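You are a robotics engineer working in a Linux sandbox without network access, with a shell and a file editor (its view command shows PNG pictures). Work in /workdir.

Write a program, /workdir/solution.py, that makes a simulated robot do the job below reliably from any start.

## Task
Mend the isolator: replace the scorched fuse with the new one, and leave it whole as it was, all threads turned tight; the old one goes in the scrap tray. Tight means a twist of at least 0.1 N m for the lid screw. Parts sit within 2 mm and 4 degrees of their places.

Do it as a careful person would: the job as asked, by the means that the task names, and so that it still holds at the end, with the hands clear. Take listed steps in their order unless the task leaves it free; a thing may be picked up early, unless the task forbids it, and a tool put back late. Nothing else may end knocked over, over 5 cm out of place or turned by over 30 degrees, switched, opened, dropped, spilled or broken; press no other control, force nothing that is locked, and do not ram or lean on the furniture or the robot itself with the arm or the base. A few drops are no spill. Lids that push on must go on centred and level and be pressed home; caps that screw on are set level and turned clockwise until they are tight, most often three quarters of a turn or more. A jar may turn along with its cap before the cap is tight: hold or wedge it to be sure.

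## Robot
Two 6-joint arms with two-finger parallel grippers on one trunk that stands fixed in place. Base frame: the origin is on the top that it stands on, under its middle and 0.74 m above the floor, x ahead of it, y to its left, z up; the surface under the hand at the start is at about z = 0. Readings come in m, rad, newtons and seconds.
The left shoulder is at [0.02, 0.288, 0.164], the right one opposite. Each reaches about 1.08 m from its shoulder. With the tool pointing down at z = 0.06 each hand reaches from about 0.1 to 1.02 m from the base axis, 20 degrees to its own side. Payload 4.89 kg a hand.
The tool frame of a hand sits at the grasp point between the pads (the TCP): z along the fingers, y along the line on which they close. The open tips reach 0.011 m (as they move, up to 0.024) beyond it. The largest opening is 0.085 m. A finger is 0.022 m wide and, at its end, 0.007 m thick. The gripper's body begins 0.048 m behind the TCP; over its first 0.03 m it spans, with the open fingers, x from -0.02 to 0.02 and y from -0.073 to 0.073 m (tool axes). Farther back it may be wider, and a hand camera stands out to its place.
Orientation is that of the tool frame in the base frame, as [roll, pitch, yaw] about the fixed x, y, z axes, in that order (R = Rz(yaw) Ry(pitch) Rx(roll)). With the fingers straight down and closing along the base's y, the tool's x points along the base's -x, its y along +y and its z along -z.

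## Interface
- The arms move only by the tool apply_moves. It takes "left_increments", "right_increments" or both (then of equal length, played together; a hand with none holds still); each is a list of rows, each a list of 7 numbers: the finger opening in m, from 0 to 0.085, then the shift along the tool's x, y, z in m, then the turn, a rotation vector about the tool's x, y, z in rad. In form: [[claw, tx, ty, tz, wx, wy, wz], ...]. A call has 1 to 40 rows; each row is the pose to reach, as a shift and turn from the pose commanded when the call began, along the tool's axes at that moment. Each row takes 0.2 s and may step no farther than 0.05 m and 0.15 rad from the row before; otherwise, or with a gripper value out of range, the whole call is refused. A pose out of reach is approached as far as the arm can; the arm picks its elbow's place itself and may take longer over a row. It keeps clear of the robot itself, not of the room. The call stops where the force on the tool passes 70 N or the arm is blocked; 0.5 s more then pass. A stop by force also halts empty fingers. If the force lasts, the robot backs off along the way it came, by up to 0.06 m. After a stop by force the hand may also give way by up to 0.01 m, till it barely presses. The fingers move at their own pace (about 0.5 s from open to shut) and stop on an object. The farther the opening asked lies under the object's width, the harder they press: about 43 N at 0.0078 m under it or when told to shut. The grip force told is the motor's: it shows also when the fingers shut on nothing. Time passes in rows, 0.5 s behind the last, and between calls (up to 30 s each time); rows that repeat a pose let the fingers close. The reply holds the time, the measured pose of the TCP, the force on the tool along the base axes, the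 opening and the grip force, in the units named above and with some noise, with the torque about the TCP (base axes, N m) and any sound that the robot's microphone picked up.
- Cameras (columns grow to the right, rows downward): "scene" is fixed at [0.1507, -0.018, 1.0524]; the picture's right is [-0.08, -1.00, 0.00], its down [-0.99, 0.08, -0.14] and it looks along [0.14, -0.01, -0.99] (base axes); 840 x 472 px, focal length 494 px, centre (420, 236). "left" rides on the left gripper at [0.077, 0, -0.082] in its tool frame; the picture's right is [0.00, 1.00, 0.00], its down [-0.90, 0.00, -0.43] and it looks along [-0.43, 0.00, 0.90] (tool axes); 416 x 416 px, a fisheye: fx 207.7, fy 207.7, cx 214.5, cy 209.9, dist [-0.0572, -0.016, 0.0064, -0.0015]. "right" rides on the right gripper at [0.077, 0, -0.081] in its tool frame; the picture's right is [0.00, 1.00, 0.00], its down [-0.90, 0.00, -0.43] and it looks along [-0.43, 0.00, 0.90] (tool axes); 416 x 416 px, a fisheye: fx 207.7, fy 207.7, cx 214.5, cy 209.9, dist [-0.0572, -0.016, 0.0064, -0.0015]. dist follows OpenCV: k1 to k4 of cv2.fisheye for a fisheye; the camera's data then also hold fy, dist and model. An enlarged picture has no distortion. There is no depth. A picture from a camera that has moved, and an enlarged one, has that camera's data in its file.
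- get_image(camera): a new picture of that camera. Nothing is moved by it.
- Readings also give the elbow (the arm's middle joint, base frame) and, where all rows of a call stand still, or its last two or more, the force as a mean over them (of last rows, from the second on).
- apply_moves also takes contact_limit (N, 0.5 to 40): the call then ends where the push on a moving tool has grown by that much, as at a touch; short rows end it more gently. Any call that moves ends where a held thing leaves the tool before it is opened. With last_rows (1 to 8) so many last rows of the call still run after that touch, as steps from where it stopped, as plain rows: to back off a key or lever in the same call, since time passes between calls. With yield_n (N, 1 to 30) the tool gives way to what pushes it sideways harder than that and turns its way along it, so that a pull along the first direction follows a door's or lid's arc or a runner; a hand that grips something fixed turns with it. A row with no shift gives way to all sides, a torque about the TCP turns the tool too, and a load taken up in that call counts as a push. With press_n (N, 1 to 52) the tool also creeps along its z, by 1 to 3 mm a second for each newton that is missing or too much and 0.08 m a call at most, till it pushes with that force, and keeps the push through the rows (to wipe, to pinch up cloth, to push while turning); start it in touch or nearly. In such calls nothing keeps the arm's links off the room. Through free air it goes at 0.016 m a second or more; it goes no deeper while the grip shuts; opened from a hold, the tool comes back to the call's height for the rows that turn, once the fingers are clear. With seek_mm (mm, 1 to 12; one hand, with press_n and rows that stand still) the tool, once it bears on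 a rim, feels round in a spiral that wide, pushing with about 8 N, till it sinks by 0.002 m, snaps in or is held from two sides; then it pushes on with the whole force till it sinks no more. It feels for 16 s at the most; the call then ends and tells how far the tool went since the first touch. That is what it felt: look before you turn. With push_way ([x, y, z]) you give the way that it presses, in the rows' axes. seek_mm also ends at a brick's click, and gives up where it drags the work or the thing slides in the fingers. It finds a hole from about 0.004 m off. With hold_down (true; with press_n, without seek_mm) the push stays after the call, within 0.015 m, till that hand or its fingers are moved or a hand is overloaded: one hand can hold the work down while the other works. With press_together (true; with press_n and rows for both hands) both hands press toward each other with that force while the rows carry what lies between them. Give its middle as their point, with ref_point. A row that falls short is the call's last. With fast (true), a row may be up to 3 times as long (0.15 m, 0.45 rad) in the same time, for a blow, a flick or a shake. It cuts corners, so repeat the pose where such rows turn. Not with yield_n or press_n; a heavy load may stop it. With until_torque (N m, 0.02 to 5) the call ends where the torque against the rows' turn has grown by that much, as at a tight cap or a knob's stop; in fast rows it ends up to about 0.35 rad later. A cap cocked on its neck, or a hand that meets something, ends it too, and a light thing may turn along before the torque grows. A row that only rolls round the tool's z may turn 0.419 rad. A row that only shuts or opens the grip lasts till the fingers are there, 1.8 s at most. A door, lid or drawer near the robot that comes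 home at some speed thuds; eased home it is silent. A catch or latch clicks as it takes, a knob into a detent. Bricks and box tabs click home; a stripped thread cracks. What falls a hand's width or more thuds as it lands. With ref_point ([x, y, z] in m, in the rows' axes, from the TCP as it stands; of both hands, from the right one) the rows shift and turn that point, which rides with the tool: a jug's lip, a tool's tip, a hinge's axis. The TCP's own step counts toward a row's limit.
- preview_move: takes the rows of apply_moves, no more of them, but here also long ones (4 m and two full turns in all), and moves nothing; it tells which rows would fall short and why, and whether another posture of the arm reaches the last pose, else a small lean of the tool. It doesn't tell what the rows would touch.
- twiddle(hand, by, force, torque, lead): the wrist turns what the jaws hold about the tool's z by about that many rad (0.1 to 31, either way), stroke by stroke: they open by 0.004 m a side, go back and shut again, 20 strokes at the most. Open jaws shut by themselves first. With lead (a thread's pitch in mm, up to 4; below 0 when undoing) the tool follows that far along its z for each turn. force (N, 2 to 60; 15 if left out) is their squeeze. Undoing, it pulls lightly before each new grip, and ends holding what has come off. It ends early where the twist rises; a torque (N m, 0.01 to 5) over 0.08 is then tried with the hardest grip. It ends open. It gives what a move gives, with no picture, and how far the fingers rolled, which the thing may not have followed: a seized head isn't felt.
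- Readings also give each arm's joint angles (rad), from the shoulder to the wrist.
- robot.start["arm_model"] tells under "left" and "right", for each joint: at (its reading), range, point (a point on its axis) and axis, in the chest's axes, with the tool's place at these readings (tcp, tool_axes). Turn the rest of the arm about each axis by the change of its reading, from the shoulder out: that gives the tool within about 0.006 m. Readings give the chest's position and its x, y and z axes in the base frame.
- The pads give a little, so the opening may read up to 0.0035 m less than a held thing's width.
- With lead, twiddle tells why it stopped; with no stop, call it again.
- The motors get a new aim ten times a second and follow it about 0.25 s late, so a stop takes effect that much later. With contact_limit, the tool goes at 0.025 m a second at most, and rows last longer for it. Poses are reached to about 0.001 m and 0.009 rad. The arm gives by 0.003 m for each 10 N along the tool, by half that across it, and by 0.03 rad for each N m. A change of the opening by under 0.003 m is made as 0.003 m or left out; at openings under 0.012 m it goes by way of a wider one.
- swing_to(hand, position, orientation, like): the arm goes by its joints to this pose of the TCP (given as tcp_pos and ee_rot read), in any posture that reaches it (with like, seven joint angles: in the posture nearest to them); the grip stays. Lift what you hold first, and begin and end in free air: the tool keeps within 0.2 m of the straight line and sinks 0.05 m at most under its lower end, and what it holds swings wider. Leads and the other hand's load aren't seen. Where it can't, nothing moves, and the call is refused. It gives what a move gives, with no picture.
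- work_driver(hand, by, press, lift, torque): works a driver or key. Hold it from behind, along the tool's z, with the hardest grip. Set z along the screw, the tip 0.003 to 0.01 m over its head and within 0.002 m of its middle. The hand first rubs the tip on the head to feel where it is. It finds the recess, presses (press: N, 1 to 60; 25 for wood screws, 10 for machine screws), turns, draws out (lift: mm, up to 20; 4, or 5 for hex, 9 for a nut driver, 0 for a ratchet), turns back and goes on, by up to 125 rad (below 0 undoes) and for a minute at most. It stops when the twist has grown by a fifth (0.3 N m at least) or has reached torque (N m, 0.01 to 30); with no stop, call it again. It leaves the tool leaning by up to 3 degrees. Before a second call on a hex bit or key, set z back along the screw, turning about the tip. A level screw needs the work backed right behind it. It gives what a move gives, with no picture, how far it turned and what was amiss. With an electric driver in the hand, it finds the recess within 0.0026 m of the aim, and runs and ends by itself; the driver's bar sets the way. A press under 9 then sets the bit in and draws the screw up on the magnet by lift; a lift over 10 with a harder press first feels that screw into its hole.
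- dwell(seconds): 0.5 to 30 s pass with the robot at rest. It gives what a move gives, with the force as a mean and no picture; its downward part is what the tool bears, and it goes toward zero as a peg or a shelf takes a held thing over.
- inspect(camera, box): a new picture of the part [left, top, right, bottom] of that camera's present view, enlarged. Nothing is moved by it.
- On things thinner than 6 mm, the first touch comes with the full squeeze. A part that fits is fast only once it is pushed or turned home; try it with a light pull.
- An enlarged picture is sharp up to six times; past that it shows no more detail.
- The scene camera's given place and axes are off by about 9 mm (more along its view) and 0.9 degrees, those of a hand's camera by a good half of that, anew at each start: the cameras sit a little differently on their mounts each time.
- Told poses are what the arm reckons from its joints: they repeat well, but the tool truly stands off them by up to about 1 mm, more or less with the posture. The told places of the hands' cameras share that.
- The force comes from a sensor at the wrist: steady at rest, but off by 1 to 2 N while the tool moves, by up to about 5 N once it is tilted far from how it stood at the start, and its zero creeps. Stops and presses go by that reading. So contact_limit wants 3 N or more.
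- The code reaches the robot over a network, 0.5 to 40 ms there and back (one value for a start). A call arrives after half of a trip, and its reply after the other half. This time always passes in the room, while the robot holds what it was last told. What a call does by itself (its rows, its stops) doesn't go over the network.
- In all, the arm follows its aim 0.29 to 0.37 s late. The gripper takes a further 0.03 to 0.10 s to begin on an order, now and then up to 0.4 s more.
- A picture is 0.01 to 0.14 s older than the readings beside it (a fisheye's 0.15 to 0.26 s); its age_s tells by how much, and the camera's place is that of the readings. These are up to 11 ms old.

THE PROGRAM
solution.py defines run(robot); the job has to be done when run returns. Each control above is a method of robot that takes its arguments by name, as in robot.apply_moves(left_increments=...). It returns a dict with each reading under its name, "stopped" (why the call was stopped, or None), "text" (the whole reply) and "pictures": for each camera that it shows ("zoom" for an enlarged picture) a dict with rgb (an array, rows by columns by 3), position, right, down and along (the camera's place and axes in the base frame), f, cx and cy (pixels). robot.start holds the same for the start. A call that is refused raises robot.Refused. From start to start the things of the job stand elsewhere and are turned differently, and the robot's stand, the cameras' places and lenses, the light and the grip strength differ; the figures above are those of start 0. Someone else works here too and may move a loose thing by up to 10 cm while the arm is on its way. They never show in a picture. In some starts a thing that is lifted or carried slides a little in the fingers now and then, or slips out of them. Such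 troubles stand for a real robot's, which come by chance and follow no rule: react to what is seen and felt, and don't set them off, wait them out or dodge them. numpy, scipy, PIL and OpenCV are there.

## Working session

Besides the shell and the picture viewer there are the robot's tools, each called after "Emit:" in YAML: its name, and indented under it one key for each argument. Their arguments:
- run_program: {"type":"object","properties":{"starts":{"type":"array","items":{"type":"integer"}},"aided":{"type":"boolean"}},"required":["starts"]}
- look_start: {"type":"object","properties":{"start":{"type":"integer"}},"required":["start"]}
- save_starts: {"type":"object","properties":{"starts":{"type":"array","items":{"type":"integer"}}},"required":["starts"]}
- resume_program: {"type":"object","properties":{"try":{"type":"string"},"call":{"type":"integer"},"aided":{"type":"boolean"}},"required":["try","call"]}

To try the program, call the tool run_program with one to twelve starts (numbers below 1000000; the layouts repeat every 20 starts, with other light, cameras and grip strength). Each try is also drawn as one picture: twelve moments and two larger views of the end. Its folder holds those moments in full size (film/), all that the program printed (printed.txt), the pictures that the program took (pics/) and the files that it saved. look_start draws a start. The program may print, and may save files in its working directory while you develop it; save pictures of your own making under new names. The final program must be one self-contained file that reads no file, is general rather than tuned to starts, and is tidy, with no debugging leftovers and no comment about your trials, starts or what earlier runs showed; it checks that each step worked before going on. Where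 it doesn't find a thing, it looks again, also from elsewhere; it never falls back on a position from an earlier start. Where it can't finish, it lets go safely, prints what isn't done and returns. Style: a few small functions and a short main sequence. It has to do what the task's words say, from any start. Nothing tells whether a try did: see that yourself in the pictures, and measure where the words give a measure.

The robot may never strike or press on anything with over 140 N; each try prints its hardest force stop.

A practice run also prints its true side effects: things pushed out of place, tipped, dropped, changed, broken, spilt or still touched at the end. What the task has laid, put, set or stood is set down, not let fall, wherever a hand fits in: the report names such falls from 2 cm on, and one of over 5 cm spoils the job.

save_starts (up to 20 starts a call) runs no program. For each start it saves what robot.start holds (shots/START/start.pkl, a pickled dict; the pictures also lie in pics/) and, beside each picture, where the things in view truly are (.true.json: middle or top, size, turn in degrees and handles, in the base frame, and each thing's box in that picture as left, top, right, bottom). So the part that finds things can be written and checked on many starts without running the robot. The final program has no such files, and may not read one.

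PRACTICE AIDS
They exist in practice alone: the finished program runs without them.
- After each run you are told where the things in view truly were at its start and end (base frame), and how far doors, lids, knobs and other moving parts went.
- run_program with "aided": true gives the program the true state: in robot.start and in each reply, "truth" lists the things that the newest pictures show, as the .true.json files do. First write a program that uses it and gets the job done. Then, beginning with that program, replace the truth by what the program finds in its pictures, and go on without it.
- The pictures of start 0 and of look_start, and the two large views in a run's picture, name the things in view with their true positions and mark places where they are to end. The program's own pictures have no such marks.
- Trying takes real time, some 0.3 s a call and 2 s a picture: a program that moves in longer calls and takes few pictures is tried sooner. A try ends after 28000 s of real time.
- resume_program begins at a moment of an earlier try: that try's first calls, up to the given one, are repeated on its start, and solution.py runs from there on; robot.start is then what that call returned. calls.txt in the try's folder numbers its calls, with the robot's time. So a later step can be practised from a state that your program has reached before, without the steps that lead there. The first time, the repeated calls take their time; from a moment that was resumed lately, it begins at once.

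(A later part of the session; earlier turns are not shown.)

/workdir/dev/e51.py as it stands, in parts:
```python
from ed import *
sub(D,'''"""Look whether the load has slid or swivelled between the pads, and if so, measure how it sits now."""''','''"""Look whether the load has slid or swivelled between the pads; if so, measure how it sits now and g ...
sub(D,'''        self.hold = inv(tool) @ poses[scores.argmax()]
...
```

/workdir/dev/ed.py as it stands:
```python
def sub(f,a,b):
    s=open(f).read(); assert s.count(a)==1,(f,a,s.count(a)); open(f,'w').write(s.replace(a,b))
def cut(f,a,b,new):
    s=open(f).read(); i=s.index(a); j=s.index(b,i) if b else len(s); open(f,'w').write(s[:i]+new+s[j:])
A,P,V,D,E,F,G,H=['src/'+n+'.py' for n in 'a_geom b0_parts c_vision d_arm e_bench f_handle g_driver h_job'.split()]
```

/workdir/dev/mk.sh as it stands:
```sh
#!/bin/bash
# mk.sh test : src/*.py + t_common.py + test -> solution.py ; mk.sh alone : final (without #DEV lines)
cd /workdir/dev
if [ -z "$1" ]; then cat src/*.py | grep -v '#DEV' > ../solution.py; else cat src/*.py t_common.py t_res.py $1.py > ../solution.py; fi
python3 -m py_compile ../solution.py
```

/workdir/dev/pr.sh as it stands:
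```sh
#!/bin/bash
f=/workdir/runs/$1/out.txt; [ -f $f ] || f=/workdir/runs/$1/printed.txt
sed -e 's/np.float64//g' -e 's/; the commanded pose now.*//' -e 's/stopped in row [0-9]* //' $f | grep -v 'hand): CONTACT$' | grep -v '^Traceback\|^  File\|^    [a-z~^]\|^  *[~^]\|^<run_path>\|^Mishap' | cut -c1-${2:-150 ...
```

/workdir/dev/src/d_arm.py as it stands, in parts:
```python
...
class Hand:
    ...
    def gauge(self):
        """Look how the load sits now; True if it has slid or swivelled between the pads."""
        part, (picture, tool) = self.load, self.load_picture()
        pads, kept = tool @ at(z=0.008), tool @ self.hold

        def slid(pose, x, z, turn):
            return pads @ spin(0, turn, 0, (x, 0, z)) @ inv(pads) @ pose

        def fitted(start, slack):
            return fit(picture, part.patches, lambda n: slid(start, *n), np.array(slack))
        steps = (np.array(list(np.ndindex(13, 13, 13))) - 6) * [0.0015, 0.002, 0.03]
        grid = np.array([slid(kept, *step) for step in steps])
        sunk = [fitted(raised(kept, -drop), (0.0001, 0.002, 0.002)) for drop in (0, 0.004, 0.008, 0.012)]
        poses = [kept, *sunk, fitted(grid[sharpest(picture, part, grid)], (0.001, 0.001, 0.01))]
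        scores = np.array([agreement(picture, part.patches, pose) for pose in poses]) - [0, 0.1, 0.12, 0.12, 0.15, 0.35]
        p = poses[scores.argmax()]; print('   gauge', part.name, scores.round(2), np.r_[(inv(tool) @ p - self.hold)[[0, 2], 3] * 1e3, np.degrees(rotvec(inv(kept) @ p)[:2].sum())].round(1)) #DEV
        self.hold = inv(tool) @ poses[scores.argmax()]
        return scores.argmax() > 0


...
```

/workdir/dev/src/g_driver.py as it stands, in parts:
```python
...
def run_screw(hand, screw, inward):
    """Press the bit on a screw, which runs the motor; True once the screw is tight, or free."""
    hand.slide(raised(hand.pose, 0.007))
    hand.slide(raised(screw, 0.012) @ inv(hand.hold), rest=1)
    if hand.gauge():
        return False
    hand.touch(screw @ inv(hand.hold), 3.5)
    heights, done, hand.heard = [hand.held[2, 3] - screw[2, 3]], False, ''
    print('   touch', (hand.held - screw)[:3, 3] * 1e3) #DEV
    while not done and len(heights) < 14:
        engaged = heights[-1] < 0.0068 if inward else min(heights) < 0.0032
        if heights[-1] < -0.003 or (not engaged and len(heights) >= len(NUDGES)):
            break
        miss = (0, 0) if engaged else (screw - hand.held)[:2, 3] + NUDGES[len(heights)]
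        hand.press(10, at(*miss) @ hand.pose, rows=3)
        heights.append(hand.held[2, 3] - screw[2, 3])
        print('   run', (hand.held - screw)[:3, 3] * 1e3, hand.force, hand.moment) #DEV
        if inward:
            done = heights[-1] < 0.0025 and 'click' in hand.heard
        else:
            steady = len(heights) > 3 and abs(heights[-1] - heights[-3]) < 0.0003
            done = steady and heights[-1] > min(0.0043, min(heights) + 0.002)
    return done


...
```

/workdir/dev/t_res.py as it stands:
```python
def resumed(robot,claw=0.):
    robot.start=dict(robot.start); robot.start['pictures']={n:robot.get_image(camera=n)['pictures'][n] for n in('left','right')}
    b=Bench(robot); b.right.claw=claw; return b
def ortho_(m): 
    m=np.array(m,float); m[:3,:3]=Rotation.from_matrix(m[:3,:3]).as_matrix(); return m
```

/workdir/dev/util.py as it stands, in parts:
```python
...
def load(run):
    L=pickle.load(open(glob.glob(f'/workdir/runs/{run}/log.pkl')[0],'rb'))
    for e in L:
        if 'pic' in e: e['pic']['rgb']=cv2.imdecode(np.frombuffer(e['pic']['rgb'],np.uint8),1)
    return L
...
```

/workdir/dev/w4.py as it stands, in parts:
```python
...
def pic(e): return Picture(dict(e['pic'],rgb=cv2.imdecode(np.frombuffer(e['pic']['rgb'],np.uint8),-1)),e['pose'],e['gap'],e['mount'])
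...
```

Emit:
run_program:
  starts: [200,204,205,206,210,211,213,214,116,107,109,217]
  aided: true

```text
start 200: the program ran to its end; ended at 732 s after 467 calls; force stops 0; side effects: none; picture: runs/049_start200/film.png
truly, at the start (base frame, m): isolator middle [0.219, -0.066, 0.026], turned -84.0 degrees; isolator lid middle [0.225, -0.065, 0.059], turned -84.0 degrees; new fuse middle [0.46, -0.15, 0.011], turned -80.0 degrees; lid screw middle [0.216, 0.023, 0.049], turned -84.0 degrees; lid screw middle [0.235, -0.152, 0.049], turned -84.0 degrees; orange service plug middle [0.231, -0.113, 0.057], turned -84.0 degrees; scrap top [0.37, 0.185, 0.004], turned -88.0 degrees; electric cross screwdriver middle [0.434, -0.406, 0.159], turned -72.0 degrees; way bar (green end pushed in: it drives in; red: o middle [0.429, -0.407, 0.108], slid to 0.005 (shut -0.005, open 0.005); electric cross screwdriver shaft middle [0.435, -0.406, 0.055], turned to -0.0 degrees (shut 0.0, open 360.0); leaflet middle [0.692, -0.159, 0.133], turned -90.0 degrees; tool block middle [0.435, -0.405, 0.035], turned -72.0 degrees; fuse rest middle [0.4, -0.255, 0.009], turned -87.0 degrees; return tags bin middle [0.745, 0.46, 0.04], turned -88.0 degrees; screw stand middle [0.315, -0.255, 0.009], turned -92.0 degrees; scrap tray middle [0.37, 0.185, 0.011], turned -88.0 degrees
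truly, at the end (base frame, m): isolator middle [0.219, -0.066, 0.026], turned -84.0 degrees; isolator lid middle [0.225, -0.065, 0.059], turned -83.0 degrees; new fuse middle [0.222, -0.035, 0.027], turned -84.0 degrees; lid screw middle [0.216, 0.022, 0.049], turned 127.0 degrees; lid screw middle [0.235, -0.153, 0.049], turned -96.0 degrees; orange service plug middle [0.23, -0.113, 0.057], turned -84.0 degrees; scorched fuse middle [0.37, 0.186, 0.015], turned -88.0 degrees; scrap top [0.37, 0.185, 0.004], turned -88.0 degrees; electric cross screwdriver middle [0.435, -0.406, 0.159], turned -72.0 degrees; way bar (green end pushed in: it drives in; red: o middle [0.43, -0.407, 0.109], slid to 0.005 (shut -0.005, open 0.005); electric cross screwdriver shaft middle [0.435, -0.405, 0.055], turned to 2998.5 degrees (shut 0.0, open 360.0); tool block middle [0.435, -0.405, 0.035], turned -72.0 degrees; fuse rest middle [0.4, -0.255, 0.009], turned -87.0 degrees; screw stand middle [0.315, -0.255, 0.009], turned -92.0 degrees; leaflet middle [0.692, -0.159, 0.133], turned -90.0 degrees
truly, parts that move: way bar (green end pushed in: it drives in; red: o slides from -5 (shut) to 5 (open) mm: 5 at the start, -5 to 5 on the way, 5 at the end; electric cross screwdriver shaft turns from 0 (shut) to 360 (open) degrees: -0 at the start, -0 to 6177.7 on the way, 2998.5 at the end
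['== end 467 732'] ['choose 0.01 [ 0.2239 -0.0557  0.145 ]', 'choose 0.01 [ 0.2242 -0.0549  0.145 ]'] == end 467 732

start 204: the program ran to its end; ended at 862 s after 543 calls; force stops 0; side effects: none; picture: runs/049_start204/film.png
truly, at the start (base frame, m): isolator middle [0.17, -0.165, 0.026], turned -103.0 degrees; isolator lid middle [0.176, -0.167, 0.059], turned -103.0 degrees; new fuse middle [0.373, -0.278, 0.011], turned -36.0 degrees; lid screw middle [0.195, -0.081, 0.049], turned -103.0 degrees; lid screw middle [0.157, -0.252, 0.049], turned -103.0 degrees; orange service plug middle [0.166, -0.213, 0.057], turned -103.0 degrees; scrap top [0.32, 0.085, 0.004], turned -88.0 degrees; electric cross screwdriver middle [0.205, -0.509, 0.159], turned -89.0 degrees; leaflet middle [0.615, -0.08, 0.133], turned -93.0 degrees; way bar (green end pushed in: it drives in; red: o middle [0.2, -0.509, 0.108], slid to 0.005 (shut -0.005, open 0.005); scrap tray middle [0.32, 0.085, 0.011], turned -88.0 degrees; tool block middle [0.206, -0.509, 0.035], turned -89.0 degrees; fuse rest middle [0.35, -0.355, 0.009], turned -87.0 degrees; screw stand middle [0.265, -0.355, 0.009], turned -92.0 degrees
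truly, at the end (base frame, m): isolator middle [0.169, -0.166, 0.026], turned -103.0 degrees; isolator lid middle [0.176, -0.167, 0.059], turned -103.0 degrees; new fuse middle [0.182, -0.138, 0.027], turned 77.0 degrees; lid screw middle [0.195, -0.081, 0.049], turned 159.0 degrees; lid screw middle [0.156, -0.253, 0.049], turned -128.0 degrees; orange service plug middle [0.165, -0.214, 0.057], turned 77.0 degrees; scorched fuse middle [0.322, 0.086, 0.015], turned -88.0 degrees; scrap top [0.32, 0.085, 0.004], turned -88.0 degrees; electric cross screwdriver middle [0.207, -0.511, 0.159], turned -90.0 degrees; fuse rest middle [0.35, -0.355, 0.009], turned -87.0 degrees; way bar (green end pushed in: it drives in; red: o middle [0.201, -0.51, 0.109], slid to 0.005 (shut -0.005, open 0.005); screw stand middle [0.265, -0.355, 0.009], turned -92.0 degrees; tool block middle [0.204, -0.509, 0.035], turned -89.0 degrees; leaflet middle [0.615, -0.08, 0.133], turned -93.0 degrees
truly, parts that move: way bar (green end pushed in: it drives in; red: o slides from -5 (shut) to 5 (open) mm: 5 at the start, -5 to 5 on the way, 5 at the end; electric cross screwdriver shaft turns from 0 (shut) to 360 (open) degrees: -0 at the start, -0 to 5212.6 on the way, 1995 at the end
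['== end 543 862'] ['mishap 61 113 something slipped out of the fingers', 'tight -0.015 [ 0.2868 -0.1943  0.17  ]', 'tight 0.005 [ 0.2868 -0.1943  0.17  ]', 'choose 0.006 [ 0.3193 -0.0921  0.1296]', 'choose 0.002 [ 0.3717 -0.111   0.0561]'] == end 543 862

start 205: the program ran to its end; ended at 980 s after 678 calls; force stops 0; side effects: none; picture: runs/049_start205/film.png
truly, at the start (base frame, m): isolator middle [0.353, -0.095, 0.026], turned -56.0 degrees; isolator lid middle [0.358, -0.092, 0.059], turned -56.0 degrees; new fuse middle [0.155, -0.167, 0.011], turned -105.0 degrees; lid screw middle [0.309, -0.019, 0.049], turned -56.0 degrees; lid screw middle [0.407, -0.165, 0.049], turned -56.0 degrees; orange service plug middle [0.385, -0.131, 0.057], turned -56.0 degrees; scrap top [0.32, 0.135, 0.004], turned -88.0 degrees; electric cross screwdriver middle [0.325, -0.479, 0.159], turned -93.0 degrees; way bar (green end pushed in: it drives in; red: o middle [0.321, -0.479, 0.108], slid to 0.005 (shut -0.005, open 0.005); electric cross screwdriver shaft middle [0.326, -0.479, 0.055], turned to -0.0 degrees (shut 0.0, open 360.0); leaflet middle [0.624, -0.009, 0.133], turned -96.0 degrees; tool block middle [0.326, -0.479, 0.035], turned -93.0 degrees; fuse rest middle [0.35, -0.305, 0.009], turned -87.0 degrees; screw stand middle [0.265, -0.305, 0.009], turned -92.0 degrees; scrap tray middle [0.32, 0.135, 0.011], turned -88.0 degrees; return tags bin middle [0.695, 0.41, 0.04], turned -88.0 degrees
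truly, at the end (base frame, m): isolator middle [0.352, -0.095, 0.026], turned -56.0 degrees; isolator lid middle [0.358, -0.091, 0.059], turned -56.0 degrees; new fuse middle [0.341, -0.066, 0.027], turned 124.0 degrees; lid screw middle [0.308, -0.019, 0.049], turned -100.0 degrees; lid screw middle [0.407, -0.165, 0.049], turned 72.0 degrees; orange service plug middle [0.385, -0.132, 0.057], turned -56.0 degrees; scorched fuse middle [0.32, 0.137, 0.015], turned -88.0 degrees; scrap top [0.32, 0.135, 0.004], turned -88.0 degrees; electric cross screwdriver middle [0.324, -0.481, 0.159], turned -93.0 degrees; way bar (green end pushed in: it drives in; red: o middle [0.32, -0.48, 0.108], slid to 0.005 (shut -0.005, open 0.005); fuse rest middle [0.35, -0.305, 0.009], turned -87.0 degrees; screw stand middle [0.265, -0.305, 0.009], turned -92.0 degrees; tool block middle [0.326, -0.479, 0.035], turned -93.0 degrees
truly, parts that move: way bar (green end pushed in: it drives in; red: o slides from -5 (shut) to 5 (open) mm: 5 at the start, -5 to 5 on the way, 5 at the end; electric cross screwdriver shaft turns from 0 (shut) to 360 (open) degrees: -0 at the start, -0 to 5516.5 on the way, 2292.6 at the end
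['== end 678 980'] ['short [ 1.8 -1.6  2.4]', 'mishap 176 261 a lid screw does not turn', 'choose 0.008 [ 0.1525 -0.1692  0.1365]', 'choose 0.01 [ 0.3513 -0.0827  0.145 ]'] == end 678 980

start 206: the program ran to its end; ended at 665 s after 412 calls; force stops 0; side effects: none; picture: runs/049_start206/film.png
truly, at the start (base frame, m): isolator middle [0.154, -0.144, 0.026], turned -102.0 degrees; isolator lid middle [0.16, -0.145, 0.059], turned -102.0 degrees; new fuse middle [0.385, -0.212, 0.011], turned -149.0 degrees; lid screw middle [0.179, -0.059, 0.049], turned -102.0 degrees; lid screw middle [0.141, -0.231, 0.049], turned -102.0 degrees; orange service plug middle [0.15, -0.192, 0.057], turned -102.0 degrees; scrap top [0.27, 0.085, 0.004], turned -88.0 degrees; electric cross screwdriver middle [0.31, -0.48, 0.159], turned -72.0 degrees; way bar (green end pushed in: it drives in; red: o middle [0.306, -0.481, 0.108], slid to 0.005 (shut -0.005, open 0.005); leaflet middle [0.594, -0.159, 0.133], turned -91.0 degrees; scrap tray middle [0.27, 0.085, 0.011], turned -88.0 degrees; electric cross screwdriver shaft middle [0.311, -0.48, 0.055], turned to -0.0 degrees (shut 0.0, open 360.0); tool block middle [0.311, -0.48, 0.035], turned -72.0 degrees; fuse rest middle [0.3, -0.355, 0.009], turned -87.0 degrees; screw stand middle [0.215, -0.355, 0.009], turned -92.0 degrees
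truly, at the end (base frame, m): isolator middle [0.153, -0.144, 0.026], turned -102.0 degrees; isolator lid middle [0.16, -0.145, 0.059], turned -103.0 degrees; new fuse middle [0.166, -0.115, 0.027], turned -102.0 degrees; lid screw middle [0.179, -0.059, 0.049], turned 15.0 degrees; lid screw middle [0.141, -0.231, 0.049], turned -88.0 degrees; orange service plug middle [0.149, -0.192, 0.057], turned -103.0 degrees; scorched fuse middle [0.27, 0.086, 0.015], turned -89.0 degrees; scrap top [0.27, 0.085, 0.004], turned -88.0 degrees; electric cross screwdriver middle [0.31, -0.481, 0.159], turned -72.0 degrees; way bar (green end pushed in: it drives in; red: o middle [0.306, -0.482, 0.108], slid to 0.005 (shut -0.005, open 0.005); electric cross screwdriver shaft middle [0.311, -0.48, 0.055], turned to 2270.8 degrees (shut 0.0, open 360.0); fuse rest middle [0.3, -0.355, 0.009], turned -87.0 degrees; tool block middle [0.312, -0.481, 0.035], turned -72.0 degrees; leaflet middle [0.594, -0.159, 0.133], turned -91.0 degrees; screw stand middle [0.215, -0.355, 0.009], turned -92.0 degrees; return tags bin middle [0.645, 0.36, 0.04], turned -88.0 degrees
truly, parts that move: way bar (green end pushed in: it drives in; red: o slides from -5 (shut) to 5 (open) mm: 5 at the start, -5 to 5 on the way, 5 at the end; electric cross screwdriver shaft turns from 0 (shut) to 360 (open) degrees: -0 at the start, -0 to 5444.5 on the way, 2270.8 at the end
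['== end 412 665'] ['choose 0.009 [ 0.1449 -0.2734  0.3   ]', 'short [1.1063 2.2168 1.8472]', 'choose 0.01 [ 0.1621 -0.1365  0.145 ]', 'choose 0.01 [ 0.1618 -0.1362  0.145 ]'] == end 412 665

start 210: the program ran to its end; ended at 673 s after 443 calls; force stops 0; side effects: none; picture: runs/049_start210/film.png
truly, at the start (base frame, m): isolator middle [0.231, -0.092, 0.026], turned -71.0 degrees; isolator lid middle [0.237, -0.09, 0.059], turned -71.0 degrees; new fuse middle [0.446, -0.255, 0.011], turned -97.0 degrees; lid screw middle [0.208, -0.007, 0.049], turned -71.0 degrees; lid screw middle [0.266, -0.173, 0.049], turned -71.0 degrees; orange service plug middle [0.253, -0.136, 0.057], turned -71.0 degrees; scrap top [0.32, 0.135, 0.004], turned -88.0 degrees; leaflet middle [0.652, -0.007, 0.133], turned -87.0 degrees; scrap tray middle [0.32, 0.135, 0.011], turned -88.0 degrees; fuse rest middle [0.35, -0.305, 0.009], turned -87.0 degrees; return tags bin middle [0.695, 0.41, 0.04], turned -88.0 degrees; tool block middle [0.239, -0.466, 0.035], turned -109.0 degrees; screw stand middle [0.265, -0.305, 0.009], turned -92.0 degrees
truly, at the end (base frame, m): isolator middle [0.231, -0.093, 0.026], turned -71.0 degrees; isolator lid middle [0.237, -0.09, 0.059], turned -71.0 degrees; new fuse middle [0.227, -0.063, 0.027], turned -71.0 degrees; lid screw middle [0.208, -0.007, 0.049], turned 165.0 degrees; lid screw middle [0.266, -0.173, 0.049], turned 28.0 degrees; orange service plug middle [0.253, -0.136, 0.057], turned -71.0 degrees; scorched fuse middle [0.321, 0.136, 0.015], turned -88.0 degrees; scrap top [0.32, 0.135, 0.004], turned -88.0 degrees; electric cross screwdriver middle [0.24, -0.467, 0.159], turned -109.0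 degrees; way bar (green end pushed in: it drives in; red: o middle [0.235, -0.465, 0.109], slid to 0.005 (shut -0.005, open 0.005); fuse rest middle [0.35, -0.305, 0.009], turned -87.0 degrees; screw stand middle [0.265, -0.305, 0.009], turned -92.0 degrees; tool block middle [0.238, -0.466, 0.035], turned -109.0 degrees
truly, parts that move: way bar (green end pushed in: it drives in; red: o slides from -5 (shut) to 5 (open) mm: 5 at the start, -5 to 5 on the way, 5 at the end; electric cross screwdriver shaft turns from 0 (shut) to 360 (open) degrees: -0 at the start, -0 to 5310.5 on the way, 2145.2 at the end
['== end 443 673'] ['short [-1.8808 -1.6461 -2.4   ]', 'choose 0.01 [ 0.235  -0.0812  0.145 ]', 'choose 0.01 [ 0.2348 -0.0814  0.145 ]', 'choose 0.01 [ 0.2348 -0.0815  0.145 ]'] == end 443 673

start 211: the program ran to its end; ended at 688 s after 443 calls; force stops 0; side effects: none; picture: runs/049_start211/film.png
truly, at the start (base frame, m): isolator middle [0.238, -0.105, 0.026], turned -59.0 degrees; isolator lid middle [0.244, -0.101, 0.059], turned -59.0 degrees; new fuse middle [0.448, -0.35, 0.011], turned 66.0 degrees; lid screw middle [0.199, -0.026, 0.049], turned -59.0 degrees; lid screw middle [0.289, -0.177, 0.049], turned -59.0 degrees; orange service plug middle [0.268, -0.143, 0.057], turned -59.0 degrees; scrap top [0.32, 0.135, 0.004], turned -88.0 degrees; electric cross screwdriver middle [0.27, -0.484, 0.159], turned -91.0 degrees; leaflet middle [0.629, -0.151, 0.133], turned -99.0 degrees; way bar (green end pushed in: it drives in; red: o middle [0.266, -0.484, 0.108], slid to 0.005 (shut -0.005, open 0.005); fuse rest middle [0.35, -0.305, 0.009], turned -87.0 degrees; tool block middle [0.271, -0.485, 0.035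], turned -91.0 degrees; scrap tray middle [0.32, 0.135, 0.011], turned -88.0 degrees; screw stand middle [0.265, -0.305, 0.009], turned -92.0 degrees
truly, at the end (base frame, m): isolator middle [0.238, -0.105, 0.026], turned -59.0 degrees; isolator lid middle [0.244, -0.102, 0.059], turned -59.0 degrees; new fuse middle [0.229, -0.076, 0.027], turned 121.0 degrees; lid screw middle [0.199, -0.026, 0.049], turned -50.0 degrees; lid screw middle [0.288, -0.177, 0.049], turned 104.0 degrees; orange service plug middle [0.268, -0.143, 0.057], turned -60.0 degrees; scorched fuse middle [0.321, 0.137, 0.015], turned -88.0 degrees; scrap top [0.32, 0.135, 0.004], turned -88.0 degrees; electric cross screwdriver middle [0.271, -0.483, 0.159], turned -91.0 degrees; way bar (green end pushed in: it drives in; red: o middle [0.266, -0.484, 0.109], slid to 0.005 (shut -0.005, open 0.005); fuse rest middle [0.35, -0.305, 0.009], turned -87.0 degrees; screw stand middle [0.265, -0.305, 0.009], turned -92.0 degrees; tool block middle [0.271, -0.486, 0.035], turned -91.0 degrees; leaflet middle [0.629, -0.151, 0.133], turned -99.0 degrees
truly, parts that move: way bar (green end pushed in: it drives in; red: o slides from -5 (shut) to 5 (open) mm: 5 at the start, -5 to 5 on the way, 5 at the end; electric cross screwdriver shaft turns from 0 (shut) to 360 (open) degrees: -0 at the start, -0 to 5827.1 on the way, 2644.5 at the end
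['== end 443 688'] ['choose 0.01 [ 0.2396 -0.0941  0.145 ]', 'choose 0.01 [ 0.2391 -0.0941  0.145 ]', 'choose 0.01 [ 0.2394 -0.0939  0.145 ]', 'choose 0.01 [ 0.2393 -0.0936  0.145 ]'] == end 443 688

start 213: the program ran to its end; ended at 618 s after 408 calls; force stops 0; side effects: none; picture: runs/049_start213/film.png
truly, at the start (base frame, m): isolator middle [0.182, -0.08, 0.026], turned -93.0 degrees; isolator lid middle [0.189, -0.08, 0.059], turned -93.0 degrees; new fuse middle [0.314, -0.2, 0.011], turned -4.0 degrees; lid screw middle [0.194, 0.008, 0.049], turned -93.0 degrees; orange service plug middle [0.186, -0.128, 0.057], turned -93.0 degrees; scrap top [0.32, 0.135, 0.004], turned -88.0 degrees; electric cross screwdriver middle [0.375, -0.461, 0.159], turned -52.0 degrees; leaflet middle [0.641, -0.149, 0.133], turned -88.0 degrees; way bar (green end pushed in: it drives in; red: o middle [0.372, -0.464, 0.108], slid to 0.005 (shut -0.005, open 0.005); electric cross screwdriver shaft middle [0.376, -0.461, 0.055], turned to -0.0 degrees (shut 0.0, open 360.0); fuse rest middle [0.35, -0.305, 0.009], turned -87.0 degrees; tool block middle [0.376, -0.46, 0.035], turned -52.0 degrees; screw stand middle [0.265, -0.305, 0.009], turned -92.0 degrees; scrap tray middle [0.32, 0.135, 0.011], turned -88.0 degrees
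truly, at the end (base frame, m): isolator middle [0.182, -0.08, 0.026], turned -93.0 degrees; isolator lid middle [0.188, -0.08, 0.059], turned -93.0 degrees; new fuse middle [0.19, -0.05, 0.027], turned 87.0 degrees; lid screw middle [0.194, 0.008, 0.049], turned 83.0 degrees; lid screw middle [0.183, -0.168, 0.049], turned -66.0 degrees; orange service plug middle [0.186, -0.128, 0.057], turned -93.0 degrees; scorched fuse middle [0.32, 0.137, 0.015], turned -88.0 degrees; scrap top [0.32, 0.135, 0.004], turned -88.0 degrees; electric cross screwdriver middle [0.377, -0.462, 0.159], turned -52.0 degrees; electric cross screwdriver shaft middle [0.376, -0.461, 0.055], turned to 1906.7 degrees (shut 0.0, open 360.0); fuse rest middle [0.35, -0.305, 0.009], turned -87.0 degrees; tool block middle [0.376, -0.461, 0.035], turned -52.0 degrees; screw stand middle [0.265, -0.305, 0.009], turned -92.0 degrees; leaflet middle [0.641, -0.149, 0.133], turned -88.0 degrees
truly, parts that move: way bar (green end pushed in: it drives in; red: o slides from -5 (shut) to 5 (open) mm: 5 at the start, -5 to 5 on the way, 5 at the end; electric cross screwdriver shaft turns from 0 (shut) to 360 (open) degrees: -0 at the start, -0 to 5101.7 on the way, 1906.7 at the end
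['== end 408 618'] ['choose 0.01 [ 0.1885 -0.0707  0.145 ]', 'choose 0.01 [ 0.1886 -0.0705  0.145 ]'] == end 408 618

start 214: the program ran to its end; ended at 734 s after 467 calls; force stops 0; side effects: none; picture: runs/049_start214/film.png
truly, at the start (base frame, m): isolator middle [0.313, -0.091, 0.026], turned -88.0 degrees; isolator lid middle [0.319, -0.09, 0.059], turned -88.0 degrees; new fuse middle [0.172, -0.097, 0.011], turned -85.0 degrees; lid screw middle [0.317, -0.002, 0.049], turned -88.0 degrees; lid screw middle [0.321, -0.178, 0.049], turned -88.0 degrees; orange service plug middle [0.32, -0.138, 0.057], turned -88.0 degrees; scrap top [0.32, 0.135, 0.004], turned -88.0 degrees; leaflet middle [0.527, -0.136, 0.133], turned -94.0 degrees; electric cross screwdriver middle [0.248, -0.468, 0.159], turned -84.0 degrees; fuse rest middle [0.35, -0.305, 0.009], turned -87.0 degrees; scrap tray middle [0.32, 0.135, 0.011], turned -88.0 degrees; way bar (green end pushed in: it drives in; red: o middle [0.243, -0.468, 0.108], slid to 0.005 (shut -0.005, open 0.005); screw stand middle [0.265, -0.305, 0.009], turned -92.0 degrees; electric cross screwdriver shaft middle [0.249, -0.468, 0.055], turned to -0.0 degrees (shut 0.0, open 360.0); tool block middle [0.249, -0.468, 0.035], turned -84.0 degrees; return tags bin middle [0.695, 0.41, 0.04], turned -88.0 degrees
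truly, at the end (base frame, m): isolator middle [0.313, -0.09, 0.026], turned -88.0 degrees; isolator lid middle [0.319, -0.091, 0.059], turned -89.0 degrees; new fuse middle [0.318, -0.06, 0.027], turned -88.0 degrees; lid screw middle [0.317, -0.002, 0.049], turned -48.0 degrees; lid screw middle [0.321, -0.178, 0.049], turned 101.0 degrees; orange service plug middle [0.32, -0.138, 0.057], turned -89.0 degrees; scorched fuse middle [0.32, 0.137, 0.015], turned -88.0 degrees; scrap top [0.32, 0.135, 0.004], turned -88.0 degrees; electric cross screwdriver middle [0.247, -0.469, 0.159], turned -83.0 degrees; leaflet middle [0.527, -0.136, 0.133], turned -94.0 degrees; fuse rest middle [0.35, -0.305, 0.009], turned -87.0 degrees; screw stand middle [0.265, -0.305, 0.009], turned -92.0 degrees; tool block middle [0.248, -0.466, 0.035], turned -83.0 degrees
truly, parts that move: way bar (green end pushed in: it drives in; red: o slides from -5 (shut) to 5 (open) mm: 5 at the start, -5 to 5 on the way, 5 at the end; electric cross screwdriver shaft turns from 0 (shut) to 360 (open) degrees: -0 at the start, -63.1 to 4774.8 on the way, 1603.2 at the end
['== end 467 734'] ['choose 0.01 [ 0.3184 -0.0814  0.145 ]'] == end 467 734

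start 116: the program ran to its end; ended at 714 s after 459 calls; force stops 0; side effects: none; picture: runs/049_start116/film.png
truly, at the start (base frame, m): isolator middle [0.269, -0.114, 0.026], turned -105.0 degrees; isolator lid middle [0.275, -0.115, 0.059], turned -105.0 degrees; new fuse middle [0.101, -0.041, 0.011], turned -80.0 degrees; lid screw middle [0.298, -0.03, 0.049], turned -105.0 degrees; lid screw middle [0.253, -0.2, 0.049], turned -105.0 degrees; orange service plug middle [0.263, -0.162, 0.057], turned -105.0 degrees; scrap top [0.22, 0.135, 0.004], turned -88.0 degrees; leaflet middle [0.528, -0.07, 0.133], turned -90.0 degrees; return tags bin middle [0.595, 0.41, 0.04], turned -88.0 degrees; scrap tray middle [0.22, 0.135, 0.011], turned -88.0 degrees; tool block middle [0.212, -0.454, 0.035], turned -109.0 degrees
truly, at the end (base frame, m): isolator middle [0.269, -0.114, 0.026], turned -105.0 degrees; isolator lid middle [0.275, -0.115, 0.059], turned -105.0 degrees; lid screw middle [0.297, -0.03, 0.049], turned -73.0 degrees; lid screw middle [0.253, -0.201, 0.049], turned 150.0 degrees; orange service plug middle [0.263, -0.162, 0.057], turned -105.0 degrees; scorched fuse middle [0.22, 0.136, 0.015], turned -88.0 degrees; scrap top [0.22, 0.135, 0.004], turned -88.0 degrees; electric cross screwdriver middle [0.214, -0.455, 0.159], turned -109.0 degrees; way bar (green end pushed in: it drives in; red: o middle [0.208, -0.453, 0.109], slid to 0.005 (shut -0.005, open 0.005); fuse rest middle [0.25, -0.305, 0.009], turned -87.0 degrees; leaflet middle [0.528, -0.07, 0.133], turned -90.0 degrees; tool block middle [0.212, -0.453, 0.035], turned -109.0 degrees; return tags bin middle [0.595, 0.41, 0.04], turned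 -88.0 degrees; screw stand middle [0.165, -0.305, 0.009], turned -92.0 degrees
truly, parts that move: way bar (green end pushed in: it drives in; red: o slides from -5 (shut) to 5 (open) mm: 5 at the start, -5 to 5 on the way, 5 at the end; electric cross screwdriver shaft turns from 0 (shut) to 360 (open) degrees: -0 at the start, -0 to 4848.4 on the way, 1676.8 at the end
['== end 459 714'] ['choose 0.008 [ 0.1362 -0.1489  0.0252]', 'pinch new fuse 0.0002 0.036', 'choose 0.008 [ 0.1655 -0.0958  0.1365]', 'choose 0.008 [ 0.1645 -0.0955  0.1365]'] == end 459 714

start 107: the program ran to its end; ended at 670 s after 416 calls; force stops 0; side effects: none; picture: runs/049_start107/film.png
truly, at the start (base frame, m): isolator middle [0.308, -0.137, 0.026], turned -19.0 degrees; isolator lid middle [0.31, -0.131, 0.059], turned -19.0 degrees; new fuse middle [0.411, -0.443, 0.011], turned -136.0 degrees; lid screw middle [0.227, -0.102, 0.049], turned -19.0 degrees; lid screw middle [0.393, -0.16, 0.049], turned -19.0 degrees; orange service plug middle [0.355, -0.146, 0.057], turned -19.0 degrees; scrap top [0.37, 0.135, 0.004], turned -88.0 degrees; electric cross screwdriver middle [0.306, -0.442, 0.159], turned -73.0 degrees; leaflet middle [0.655, -0.124, 0.133], turned -91.0 degrees; way bar (green end pushed in: it drives in; red: o middle [0.302, -0.444, 0.108], slid to 0.005 (shut -0.005, open 0.005); electric cross screwdriver shaft middle [0.307, -0.442, 0.055], turned to -0.0 degrees (shut 0.0, open 360.0); fuse rest middle [0.4, -0.305, 0.009], turned -87.0 degrees; tool block middle [0.307, -0.442, 0.035], turned -73.0 degrees; scrap tray middle [0.37, 0.135, 0.011], turned -88.0 degrees; screw stand middle [0.315, -0.305, 0.009], turned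 -92.0 degrees
truly, at the end (base frame, m): isolator middle [0.308, -0.137, 0.026], turned -19.0 degrees; isolator lid middle [0.31, -0.131, 0.059], turned -19.0 degrees; new fuse middle [0.282, -0.121, 0.027], turned 161.0 degrees; lid screw middle [0.227, -0.102, 0.049], turned 116.0 degrees; lid screw middle [0.393, -0.16, 0.049], turned -4.0 degrees; orange service plug middle [0.355, -0.147, 0.057], turned -19.0 degrees; scorched fuse middle [0.37, 0.137, 0.015], turned -88.0 degrees; scrap top [0.37, 0.135, 0.004], turned -88.0 degrees; electric cross screwdriver middle [0.31, -0.444, 0.159], turned -73.0 degrees; way bar (green end pushed in: it drives in; red: o middle [0.304, -0.444, 0.109], slid to 0.005 (shut -0.005, open 0.005); electric cross screwdriver shaft middle [0.307, -0.442, 0.055], turned to 2672.3 degrees (shut 0.0, open 360.0); fuse rest middle [0.4, -0.305, 0.009], turned -87.0 degrees; tool block middle [0.307, -0.442, 0.035], turned -73.0 degrees; screw stand middle [0.315, -0.305, 0.009], turned -92.0 degrees; leaflet middle [0.655, -0.124, 0.133], turned -91.0 degrees
truly, parts that move: way bar (green end pushed in: it drives in; red: o slides from -5 (shut) to 5 (open) mm: 5 at the start, -5 to 5 on the way, 5 at the end; electric cross screwdriver shaft turns from 0 (shut) to 360 (open) degrees: -0 at the start, -0 to 5820.9 on the way, 2672.3 at the end
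['== end 416 670'] ['choose 0.006 [ 0.2752 -0.1144  0.098 ]', 'choose 0.01 [ 0.3014 -0.1273  0.145 ]', 'choose 0.01 [ 0.3001 -0.1276  0.145 ]', 'choose 0.01 [ 0.2999 -0.1274  0.145 ]'] == end 416 670

start 109: the program ran to its end; ended at 701 s after 464 calls; force stops 0; side effects: none; picture: runs/049_start109/film.png
truly, at the start (base frame, m): isolator middle [0.311, -0.123, 0.026], turned -91.0 degrees; isolator lid middle [0.318, -0.123, 0.059], turned -91.0 degrees; new fuse middle [0.436, -0.213, 0.011], turned 161.0 degrees; lid screw middle [0.32, -0.035, 0.049], turned -91.0 degrees; lid screw middle [0.316, -0.211, 0.049], turned -91.0 degrees; orange service plug middle [0.317, -0.171, 0.057], turned -91.0 degrees; scrap top [0.32, 0.135, 0.004], turned -88.0 degrees; leaflet middle [0.646, -0.176, 0.133], turned -94.0 degrees; scrap tray middle [0.32, 0.135, 0.011], turned -88.0 degrees; return tags bin middle [0.695, 0.41, 0.04], turned -88.0 degrees
truly, at the end (base frame, m): isolator middle [0.311, -0.123, 0.026], turned -91.0 degrees; isolator lid middle [0.318, -0.123, 0.059], turned -92.0 degrees; new fuse middle [0.319, -0.094, 0.027], turned -91.0 degrees; lid screw middle [0.32, -0.035, 0.049], turned 25.0 degrees; lid screw middle [0.315, -0.211, 0.049], turned 94.0 degrees; orange service plug middle [0.317, -0.171, 0.057], turned -92.0 degrees; scorched fuse middle [0.32, 0.137, 0.015], turned -88.0 degrees; scrap top [0.32, 0.135, 0.004], turned -88.0 degrees; electric cross screwdriver middle [0.212, -0.492, 0.159], turned -115.0 degrees; way bar (green end pushed in: it drives in; red: o middle [0.207, -0.491, 0.108], slid to 0.005 (shut -0.005, open 0.005); fuse rest middle [0.35, -0.305, 0.009], turned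 -87.0 degrees; screw stand middle [0.265, -0.305, 0.009], turned -92.0 degrees; leaflet middle [0.646, -0.176, 0.133], turned -94.0 degrees; tool block middle [0.211, -0.495, 0.035], turned -115.0 degrees
truly, parts that move: electric cross screwdriver shaft turns from 0 (shut) to 360 (open) degrees: -0 at the start, -0 to 4122.7 on the way, 964.1 at the end; way bar (green end pushed in: it drives in; red: o slides from -5 (shut) to 5 (open) mm: 5 at the start, -5 to 5 on the way, 5 at the end
['== end 464 700'] ['choose 0.01 [ 0.318  -0.1138  0.145 ]', 'choose 0.01 [ 0.318  -0.1127  0.145 ]'] == end 464 700

start 217: the program ran to its end; ended at 666 s after 412 calls; force stops 0; side effects: none; picture: runs/049_start217/film.png
truly, at the start (base frame, m): isolator middle [0.176, -0.079, 0.026], turned -102.0 degrees; isolator lid middle [0.183, -0.081, 0.059], turned -102.0 degrees; new fuse middle [0.498, -0.3, 0.011], turned -158.0 degrees; lid screw middle [0.2, 0.006, 0.049], turned -102.0 degrees; lid screw middle [0.165, -0.167, 0.049], turned -102.0 degrees; orange service plug middle [0.173, -0.128, 0.057], turned -102.0 degrees; scrap top [0.407, 0.022, 0.004], turned -176.0 degrees; leaflet middle [0.665, 0.02, 0.133], turned -91.0 degrees; electric cross screwdriver middle [0.351, -0.413, 0.159], turned -91.0 degrees; scrap tray middle [0.407, 0.022, 0.011], turned -176.0 degrees; way bar (green end pushed in: it drives in; red: o middle [0.347, -0.413, 0.108], slid to 0.005 (shut -0.005, open 0.005); electric cross screwdriver shaft middle [0.352, -0.413, 0.055], turned to -0.0 degrees (shut 0.0, open 360.0); tool block middle [0.352, -0.413, 0.035], turned -91.0 degrees; fuse rest middle [0.4, -0.255, 0.009], turned -87.0 degrees
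truly, at the end (base frame, m): isolator middle [0.176, -0.079, 0.026], turned -102.0 degrees; isolator lid middle [0.183, -0.081, 0.059], turned -102.0 degrees; new fuse middle [0.189, -0.051, 0.027], turned -102.0 degrees; lid screw middle [0.2, 0.005, 0.049], turned 152.0 degrees; lid screw middle [0.165, -0.167, 0.049], turned -107.0 degrees; orange service plug middle [0.173, -0.128, 0.057], turned -102.0 degrees; scorched fuse middle [0.408, 0.022, 0.015], turned -176.0 degrees; scrap top [0.407, 0.022, 0.004], turned -176.0 degrees; electric cross screwdriver middle [0.353, -0.415, 0.159], turned -91.0 degrees; way bar (green end pushed in: it drives in; red: o middle [0.348, -0.414, 0.109], slid to 0.005 (shut -0.005, open 0.005); tool block middle [0.353, -0.414, 0.035], turned -91.0 degrees; fuse rest middle [0.4, -0.255, 0.009], turned -87.0 degrees; screw stand middle [0.315, -0.255, 0.009], turned -92.0 degrees
truly, parts that move: way bar (green end pushed in: it drives in; red: o slides from -5 (shut) to 5 (open) mm: 5 at the start, -5 to 5 on the way, 5 at the end; electric cross screwdriver shaft turns from 0 (shut) to 360 (open) degrees: -0 at the start, -0 to 6206.7 on the way, 3055.7 at the end
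['== end 412 666'] ['choose 0.01 [ 0.1851 -0.0706  0.145 ]'] == end 412 666
```

```bash
cd /workdir/dev; ./pr.sh 049_start205 130 | sed -n '/== undo/,/== take the guard/p' | grep -v 'sight\|bias' | head -75; grep -c 'gauge screwdriver' ../runs/049*/out.txt | tr '\n' ' '
```

```text
== undo the screws and take the lid off 68 122
grasp        [78 t140] r p[ 0.3253 -0.4762  0.2004] F[ 0.8  0.2 -0.3] M[-0.03  0.09 -0.02] gap 0.042
   gauge screwdriver [ 0.91  0.72  0.77  0.64 -0.03  0.37] [ 0.  0. -0.]
   [90 t168] heard: click
bar          [90 t168] l p[ 0.2776 -0.0957  0.2342] F[-0.8 -1.6 -0.6] M[ 0.01 -0.19  0.16] gap 0.0851
   gauge screwdriver [0.09 0.84 0.82 0.82 0.79 0.59] [1.8 5.8 0. ]
   tip touch [ 0.0541  0.4732 -0.6051]
   tip [2.7507 1.4925 0.0322] 0.68
   gauge screwdriver [ 0.09  0.84  0.82  0.82 -0.07  0.59] [ 4.1 -0.6  1.3]
   gauge screwdriver [ 0.94  0.84  0.82  0.02 -0.01  0.59] [ 0. -0.  0.]
   tip touch [ 1.0704  0.8706 -0.6072]
   tip [3.3559 2.3801 0.0714] 0.77
   gauge screwdriver [0.09 0.84 0.82 0.82 0.79 0.59] [2.2 4.2 0. ]
   gauge screwdriver [ 0.94  0.82  0.8   0.57 -0.09  0.38] [0. 0. 0.]
bar          [130 t218] l p[ 0.2779 -0.0952  0.2345] F[ 0.  -2.  -1.3] M[-0.03 -0.17  0.18] gap 0.0851
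   gauge screwdriver [ 0.94  0.84  0.82  0.82 -0.11  0.59] [0. 0. 0.]
   tip touch [-0.0774  0.4082 -0.9272]
   tip [1.1816 0.4622 0.0036] 0.66
   gauge screwdriver [ 0.13  0.84  0.82  0.82 -0.02  0.59] [2.2 0.5 0.6]
   gauge screwdriver [0.94 0.84 0.82 0.02 0.02 0.59] [-0. -0.  0.]
   tip touch [ 0.3168  0.0137 -1.0649]
   tip [1.9994 1.2765 0.0129] 0.7
   gauge screwdriver [0.14 0.84 0.82 0.8  0.04 0.59] [2.7 0.  0.8]
   gauge screwdriver [ 0.94  0.84  0.82  0.02 -0.12  0.59] [-0.  0. -0.]
   tip touch [ 0.1902  0.7848 -0.5669]
   tip [2.0259 0.4609 0.0134] 0.8
   gauge screwdriver [ 0.12  0.37  0.74  0.64 -0.09  0.27] [ 0.9  0.5 -0. ]
!! mishap 176 261 a lid screw does not turn
   gauge screwdriver [0.94 0.84 0.82 0.2  0.11 0.59] [ 0. -0.  0.]
   tip touch [-0.0993 -0.671  -0.8051]
   tip [ 0.1858 -2.181   0.0191] 0.8
   stow [-0.2315  0.248   7.0918] [ 0.5  0.8 -2.2]
grasp        [201 t296] r p[ 0.3258 -0.4793  0.2012] F[0.2 0.4 2.4] M[-0.09  0.06 -0.02] gap 0.042
   gauge screwdriver [ 0.93  0.83  0.81 -0.04  0.04  0.46] [ 0.  0. -0.]
bar          [213 t323] l p[ 0.2772 -0.0962  0.2342] F[-0.8 -1.1 -0.3] M[ 0.05 -0.18  0.22] gap 0.0851
   gauge screwdriver [0.93 0.83 0.81 0.82 0.04 0.59] [-0.  0. -0.]
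   tip touch [ 0.2535 -1.1199  1.6317]
   tip [-0.6332  2.4229  0.0061] 0.66
   gauge screwdriver [ 0.42  0.39  0.3  -0.06 -0.14  0.11] [0. 0. 0.]
   touch [-0.0284  0.9259  1.7989]
   run [0.1716 1.0259 1.9989] [-1.3 -1.1  8. ] [0.05 0.1  0.02]
   run [0.1335 0.8307 3.5958] [-1.5 -1.1  9.8] [0.02 0.22 0.01]
   run [0.1716 0.9259 5.0989] [-1.2 -1.1  9.5] [0.03 0.22 0.02]
   run [0.3716 0.9259 5.5989] [-1.4 -1.6  7.1] [0.02 0.14 0.03]
   run [0.4716 0.9259 5.5989] [-0.8 -0.9  6.5] [0.12 0.05 0.03]
   run [0.4716 1.0259 5.5989] [-1.1 -0.9  6.6] [0.1  0.06 0.02]
   gauge screwdriver [ 0.06  0.34  0.29 -0.11 -0.02  0.07] [-1.6  5.9 -0. ]
   tip touch [-0.7006  0.8646 -5.2479]
   tip [-2.5592 -1.8966  0.0408] 0.74
   gauge screwdriver [ 0.01  0.36  0.33  0.34 -0.11  0.12] [ 1.7 -0.1 -0. ]
   gauge screwdriver [ 0.54  0.69  0.82  0.01 -0.02  0.57] [ 1.1 -3.5 -0. ]
   tip touch [ 1.514  -0.3887  2.5371]
   tip [3.2821 1.4184 0.0391] 0.8
   gauge screwdriver [ 0.81  0.84  0.82 -0.04 -0.08  0.59] [-0.1 -1.8 -0. ]
   gauge screwdriver [0.19 0.84 0.82 0.82 0.05 0.59] [0.5 3.3 0. ]
bar          [274 t396] l p[ 0.2777 -0.096   0.2348] F[ 1.1 -1.3 -1.6] M[ 0.13 -0.11  0.2 ] gap 0.0851
   gauge screwdriver [ 0.91  0.79  0.59 -0.05  0.18  0.37] [-0.  0. -0.]
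   tip touch [-0.096   0.7829  1.5024]
   tip [ 1.1276 -0.3566  0.0032] 0.78
   gauge screwdriver [ 0.43  0.22  0.3  -0.12 -0.15  0.07] [0. 0. 0.]
   touch [-0.3205  0.7055  1.8946]
   run [-0.3681  0.6415  2.2925] [-1.8 -1.1 10.2] [-0.04 -0.02  0.  ]
   run [-0.3681  0.7415  4.4925] [-1.9 -1.6 11.2] [-0.11  0.15  0.01]
   run [-0.2287  0.969   5.7964] [-1.3 -0.4  7.9] [0.06 0.04 0.01]
   run [-0.2665  1.035   5.7959] [-0.7 -0.5  6.8] [ 0.04 -0.05  0.02]
   run [-0.3382  0.9363  5.7948] [-0.4 -0.7  6.3] [ 0.14 -0.07  0.05]
   gauge screwdriver [0.21 0.33 0.3  0.11 0.06 0.08] [ 0.1 -3.7  0. ]
   tip touch [ 0.1175 -0.07    3.6089]
   tip [-1.1504 -2.2679  0.0199] 0.8
   stow [ 0.2677 -0.4755  6.9984] [ 0.3  0.5 -3.5]
grasp        [319 t456] r p[ 0.3521 -0.0833  0.0813] F[0.1 0.  1.3] M[-0.3  -0.02 -0.01] gap 0.0119
   gauge lid [0.76 0.86 0.84 0.84 0.82 0.6 ] [ 0.3 -0.1  0. ]
   settled [ 0.0265 -0.2399 14.2402]
   touched [ 0.7818 -0.2191  0.1582] [-0.4  0.   0. ]
== take the guard off 332 477
../runs/049_start107/out.txt:12 ../runs/049_start109/out.txt:16 ../runs/049_start116/out.txt:12 ../runs/049_start200/out.txt:13 ../runs/049_start204/out.txt:24 ../runs/049_start205/out.txt:42 ../runs/049_start206/out.txt:12 ../runs/049_start210/out.txt:15 ../runs/049_start211/out.txt:16 ../runs/049_start213/out.txt:12 ../runs/049_start214/out.txt:19 ../runs/049_start217/out.txt:12 
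```

```bash
cd /workdir/dev; ./pr.sh 049_start204 150 | sed -n '/== pull/,/== undo/p'
```

```text
== pull the plug 36 64
   sight lid [-3.5643 -1.5753] [-0.06  0.72  0.75]
grasp        [45 t82] r p[ 0.1649 -0.2141  0.089 ] F[2.3 1.9 2.3] M[0.11 0.17 0.01] gap 0.016
   bias plug [-0.0349  0.5435  1.2059] 0.6
hold touch   [53 t97] l p[ 0.1847 -0.13    0.0982] F[ 0.3 -0.6  0.8] M[0.11 0.04 0.01] gap 0.0
    [-0.2549 -0.2398  0.1809]
   [55 t101] heard: pop
   [61 t113] (right hand): the held thing left the tool
!! mishap 61 113 something slipped out of the fingers
!! tight -0.015 [ 0.2868 -0.1943  0.17  ]
!! tight 0.005 [ 0.2868 -0.1943  0.17  ]
   fallen plug 0.04 0.88 [ 0.2661 -0.1817  0.0269] [ 59.1484 110.7565]
      T [('orange servi', [0.279, -0.159, 0.018], -121.0, 112, None)]
!! choose 0.006 [ 0.3193 -0.0921  0.1296]
grasp        [77 t149] r p[ 0.292  -0.1358  0.0326] F[ 1.9  0.3 -0.1] M[-0.05  0.25 -0.12] gap 0.04
   gauge plug [ 0.01  0.68  0.1  -0.11 -0.11  0.23] [-1.4 -0.5 -0. ]
   settled [ 0.7769  0.2904 13.8439]
   touched [ 0.1183 -0.2745  0.4438] [1.  0.7 1. ]
   fallen plug 0.04 0.92 [ 0.295  -0.1975  0.0107] [-119.8128   74.8713]
      T [('orange servi', [0.308, -0.173, 0.017], 60.0, 77, None)]
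grasp        [104 t206] r p[ 0.32   -0.1557  0.0456] F[ 1.4  0.2 -0.5] M[-0.07  0.19 -0.06] gap 0.0405
!! choose 0.002 [ 0.3717 -0.111   0.0561]
   gauge plug [ 0.38  0.28  0.09 -0.01 -0.03  0.03] [-0.  0.  0.]
   settled [-0.0869 -0.3895 14.0087]
   touched [0.3211 0.7547 0.6874] [-1.5  2.  -0.2]
== undo the screws and take the lid off 116 229
```

```bash
cd /workdir/dev; cat > e56.py <<'E'
from ed import *
sub(D,"Look how the load sits now; True if it has slid or swivelled between the pads.","Look whether the load has slid or swivelled between the pads, and if so, measure how it sits now.")
sub(D,"        return scores.argmax() > 0\n","")
sub(G,"""    if hand.gauge():
        return False
""","")
E
PYTHONPATH=. python3 e56.py; ./mk.sh t5
cat > w7.py <<'E'
from w4 import *
out=[]
for r in ('049_start204','045_start117'):
    out+=[cv2.resize(pic(e).data['rgb'][...,::-1][100:-100,100:-100],(300,300)) for e in pickle.load(open(f'/workdir/runs/{r}/log.pkl','rb')) if e.get('part')=='plug' and e['kind'] in('fallen','sight')]
out=out[:12]
cv2.imwrite('/workdir/pics/w7.png',np.vstack([np.hstack(out[k:k+4]) for k in (0,4,8)]))
E
python3 w7.py
python3 - <<'E'
import glob,re
for f in sorted(glob.glob('/workdir/runs/049*/out.txt')):
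    o=[]
    for l in open(f):
        if l.startswith('   touch ['): o.append([float(l.split('[')[1].split(']')[0].split()[2])])
        if l.startswith('   run ['): o[-1].append(float(l.split('[')[1].split(']')[0].split()[2]))
    print(f.split('/')[3][9:],[(len(h),round(h[0],1),round(h[-1],1)) for h in o],sum('dip' in l for l in open(f)),[l.split()[1] for l in open(f) if l.startswith('   head')], sum('stow' in l for l in open(f)))
E
```

```text
107 [(7, 2.1, 4.5), (6, 2.1, 5.8), (7, 6.1, 0.9), (7, 5.9, 0.8)] 1 ['0.996', '0.998'] 2
109 [(9, 1.9, 5.2), (9, 1.7, 4.9), (12, 6.3, 1.1), (14, 7.9, 1.0), (14, 1.4, 0.9)] 1 ['0.996', '0.996'] 2
116 [(7, 2.5, 4.7), (7, 2.0, 5.0), (12, 6.1, 0.9), (11, 6.1, 1.0)] 2 ['0.205', '0.985', '0.997'] 2
200 [(6, 2.2, 5.4), (7, 1.9, 4.7), (7, 5.9, 0.9), (7, 6.0, 0.9)] 1 ['0.997', '0.998'] 3
204 [(6, 1.9, 5.4), (6, 2.2, 5.7), (8, 6.1, 1.2), (7, 6.9, 0.9)] 1 ['0.983', '0.994'] 2
205 [(7, 1.8, 5.6), (6, 1.9, 5.8), (8, 5.9, 0.6), (7, 5.9, 1.0)] 1 ['0.998', '0.996'] 3
206 [(6, 2.2, 5.9), (7, 2.0, 5.7), (9, 6.1, 1.0), (9, 5.9, 0.9)] 1 ['0.997', '0.99'] 2
210 [(6, 2.0, 5.7), (7, 1.9, 6.0), (7, 5.4, 0.8), (9, 6.1, 0.9)] 1 ['0.997', '0.998'] 3
211 [(6, 1.8, 5.3), (7, 2.0, 4.8), (6, 5.8, 0.9), (7, 5.9, 0.9)] 1 ['0.998', '0.998'] 2
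213 [(6, 1.9, 5.6), (6, 1.9, 5.5), (8, 5.8, 0.8), (8, 6.0, 0.8)] 1 ['0.996', '0.995'] 2
214 [(7, 2.2, 5.1), (7, 1.9, 5.6), (8, 6.3, 1.2), (9, 5.9, 0.7)] 1 ['0.996', '0.998'] 2
217 [(6, 1.8, 5.8), (6, 1.2, 4.9), (6, 6.0, 0.9), (6, 5.9, 0.8)] 1 ['0.994', '0.996'] 2
```

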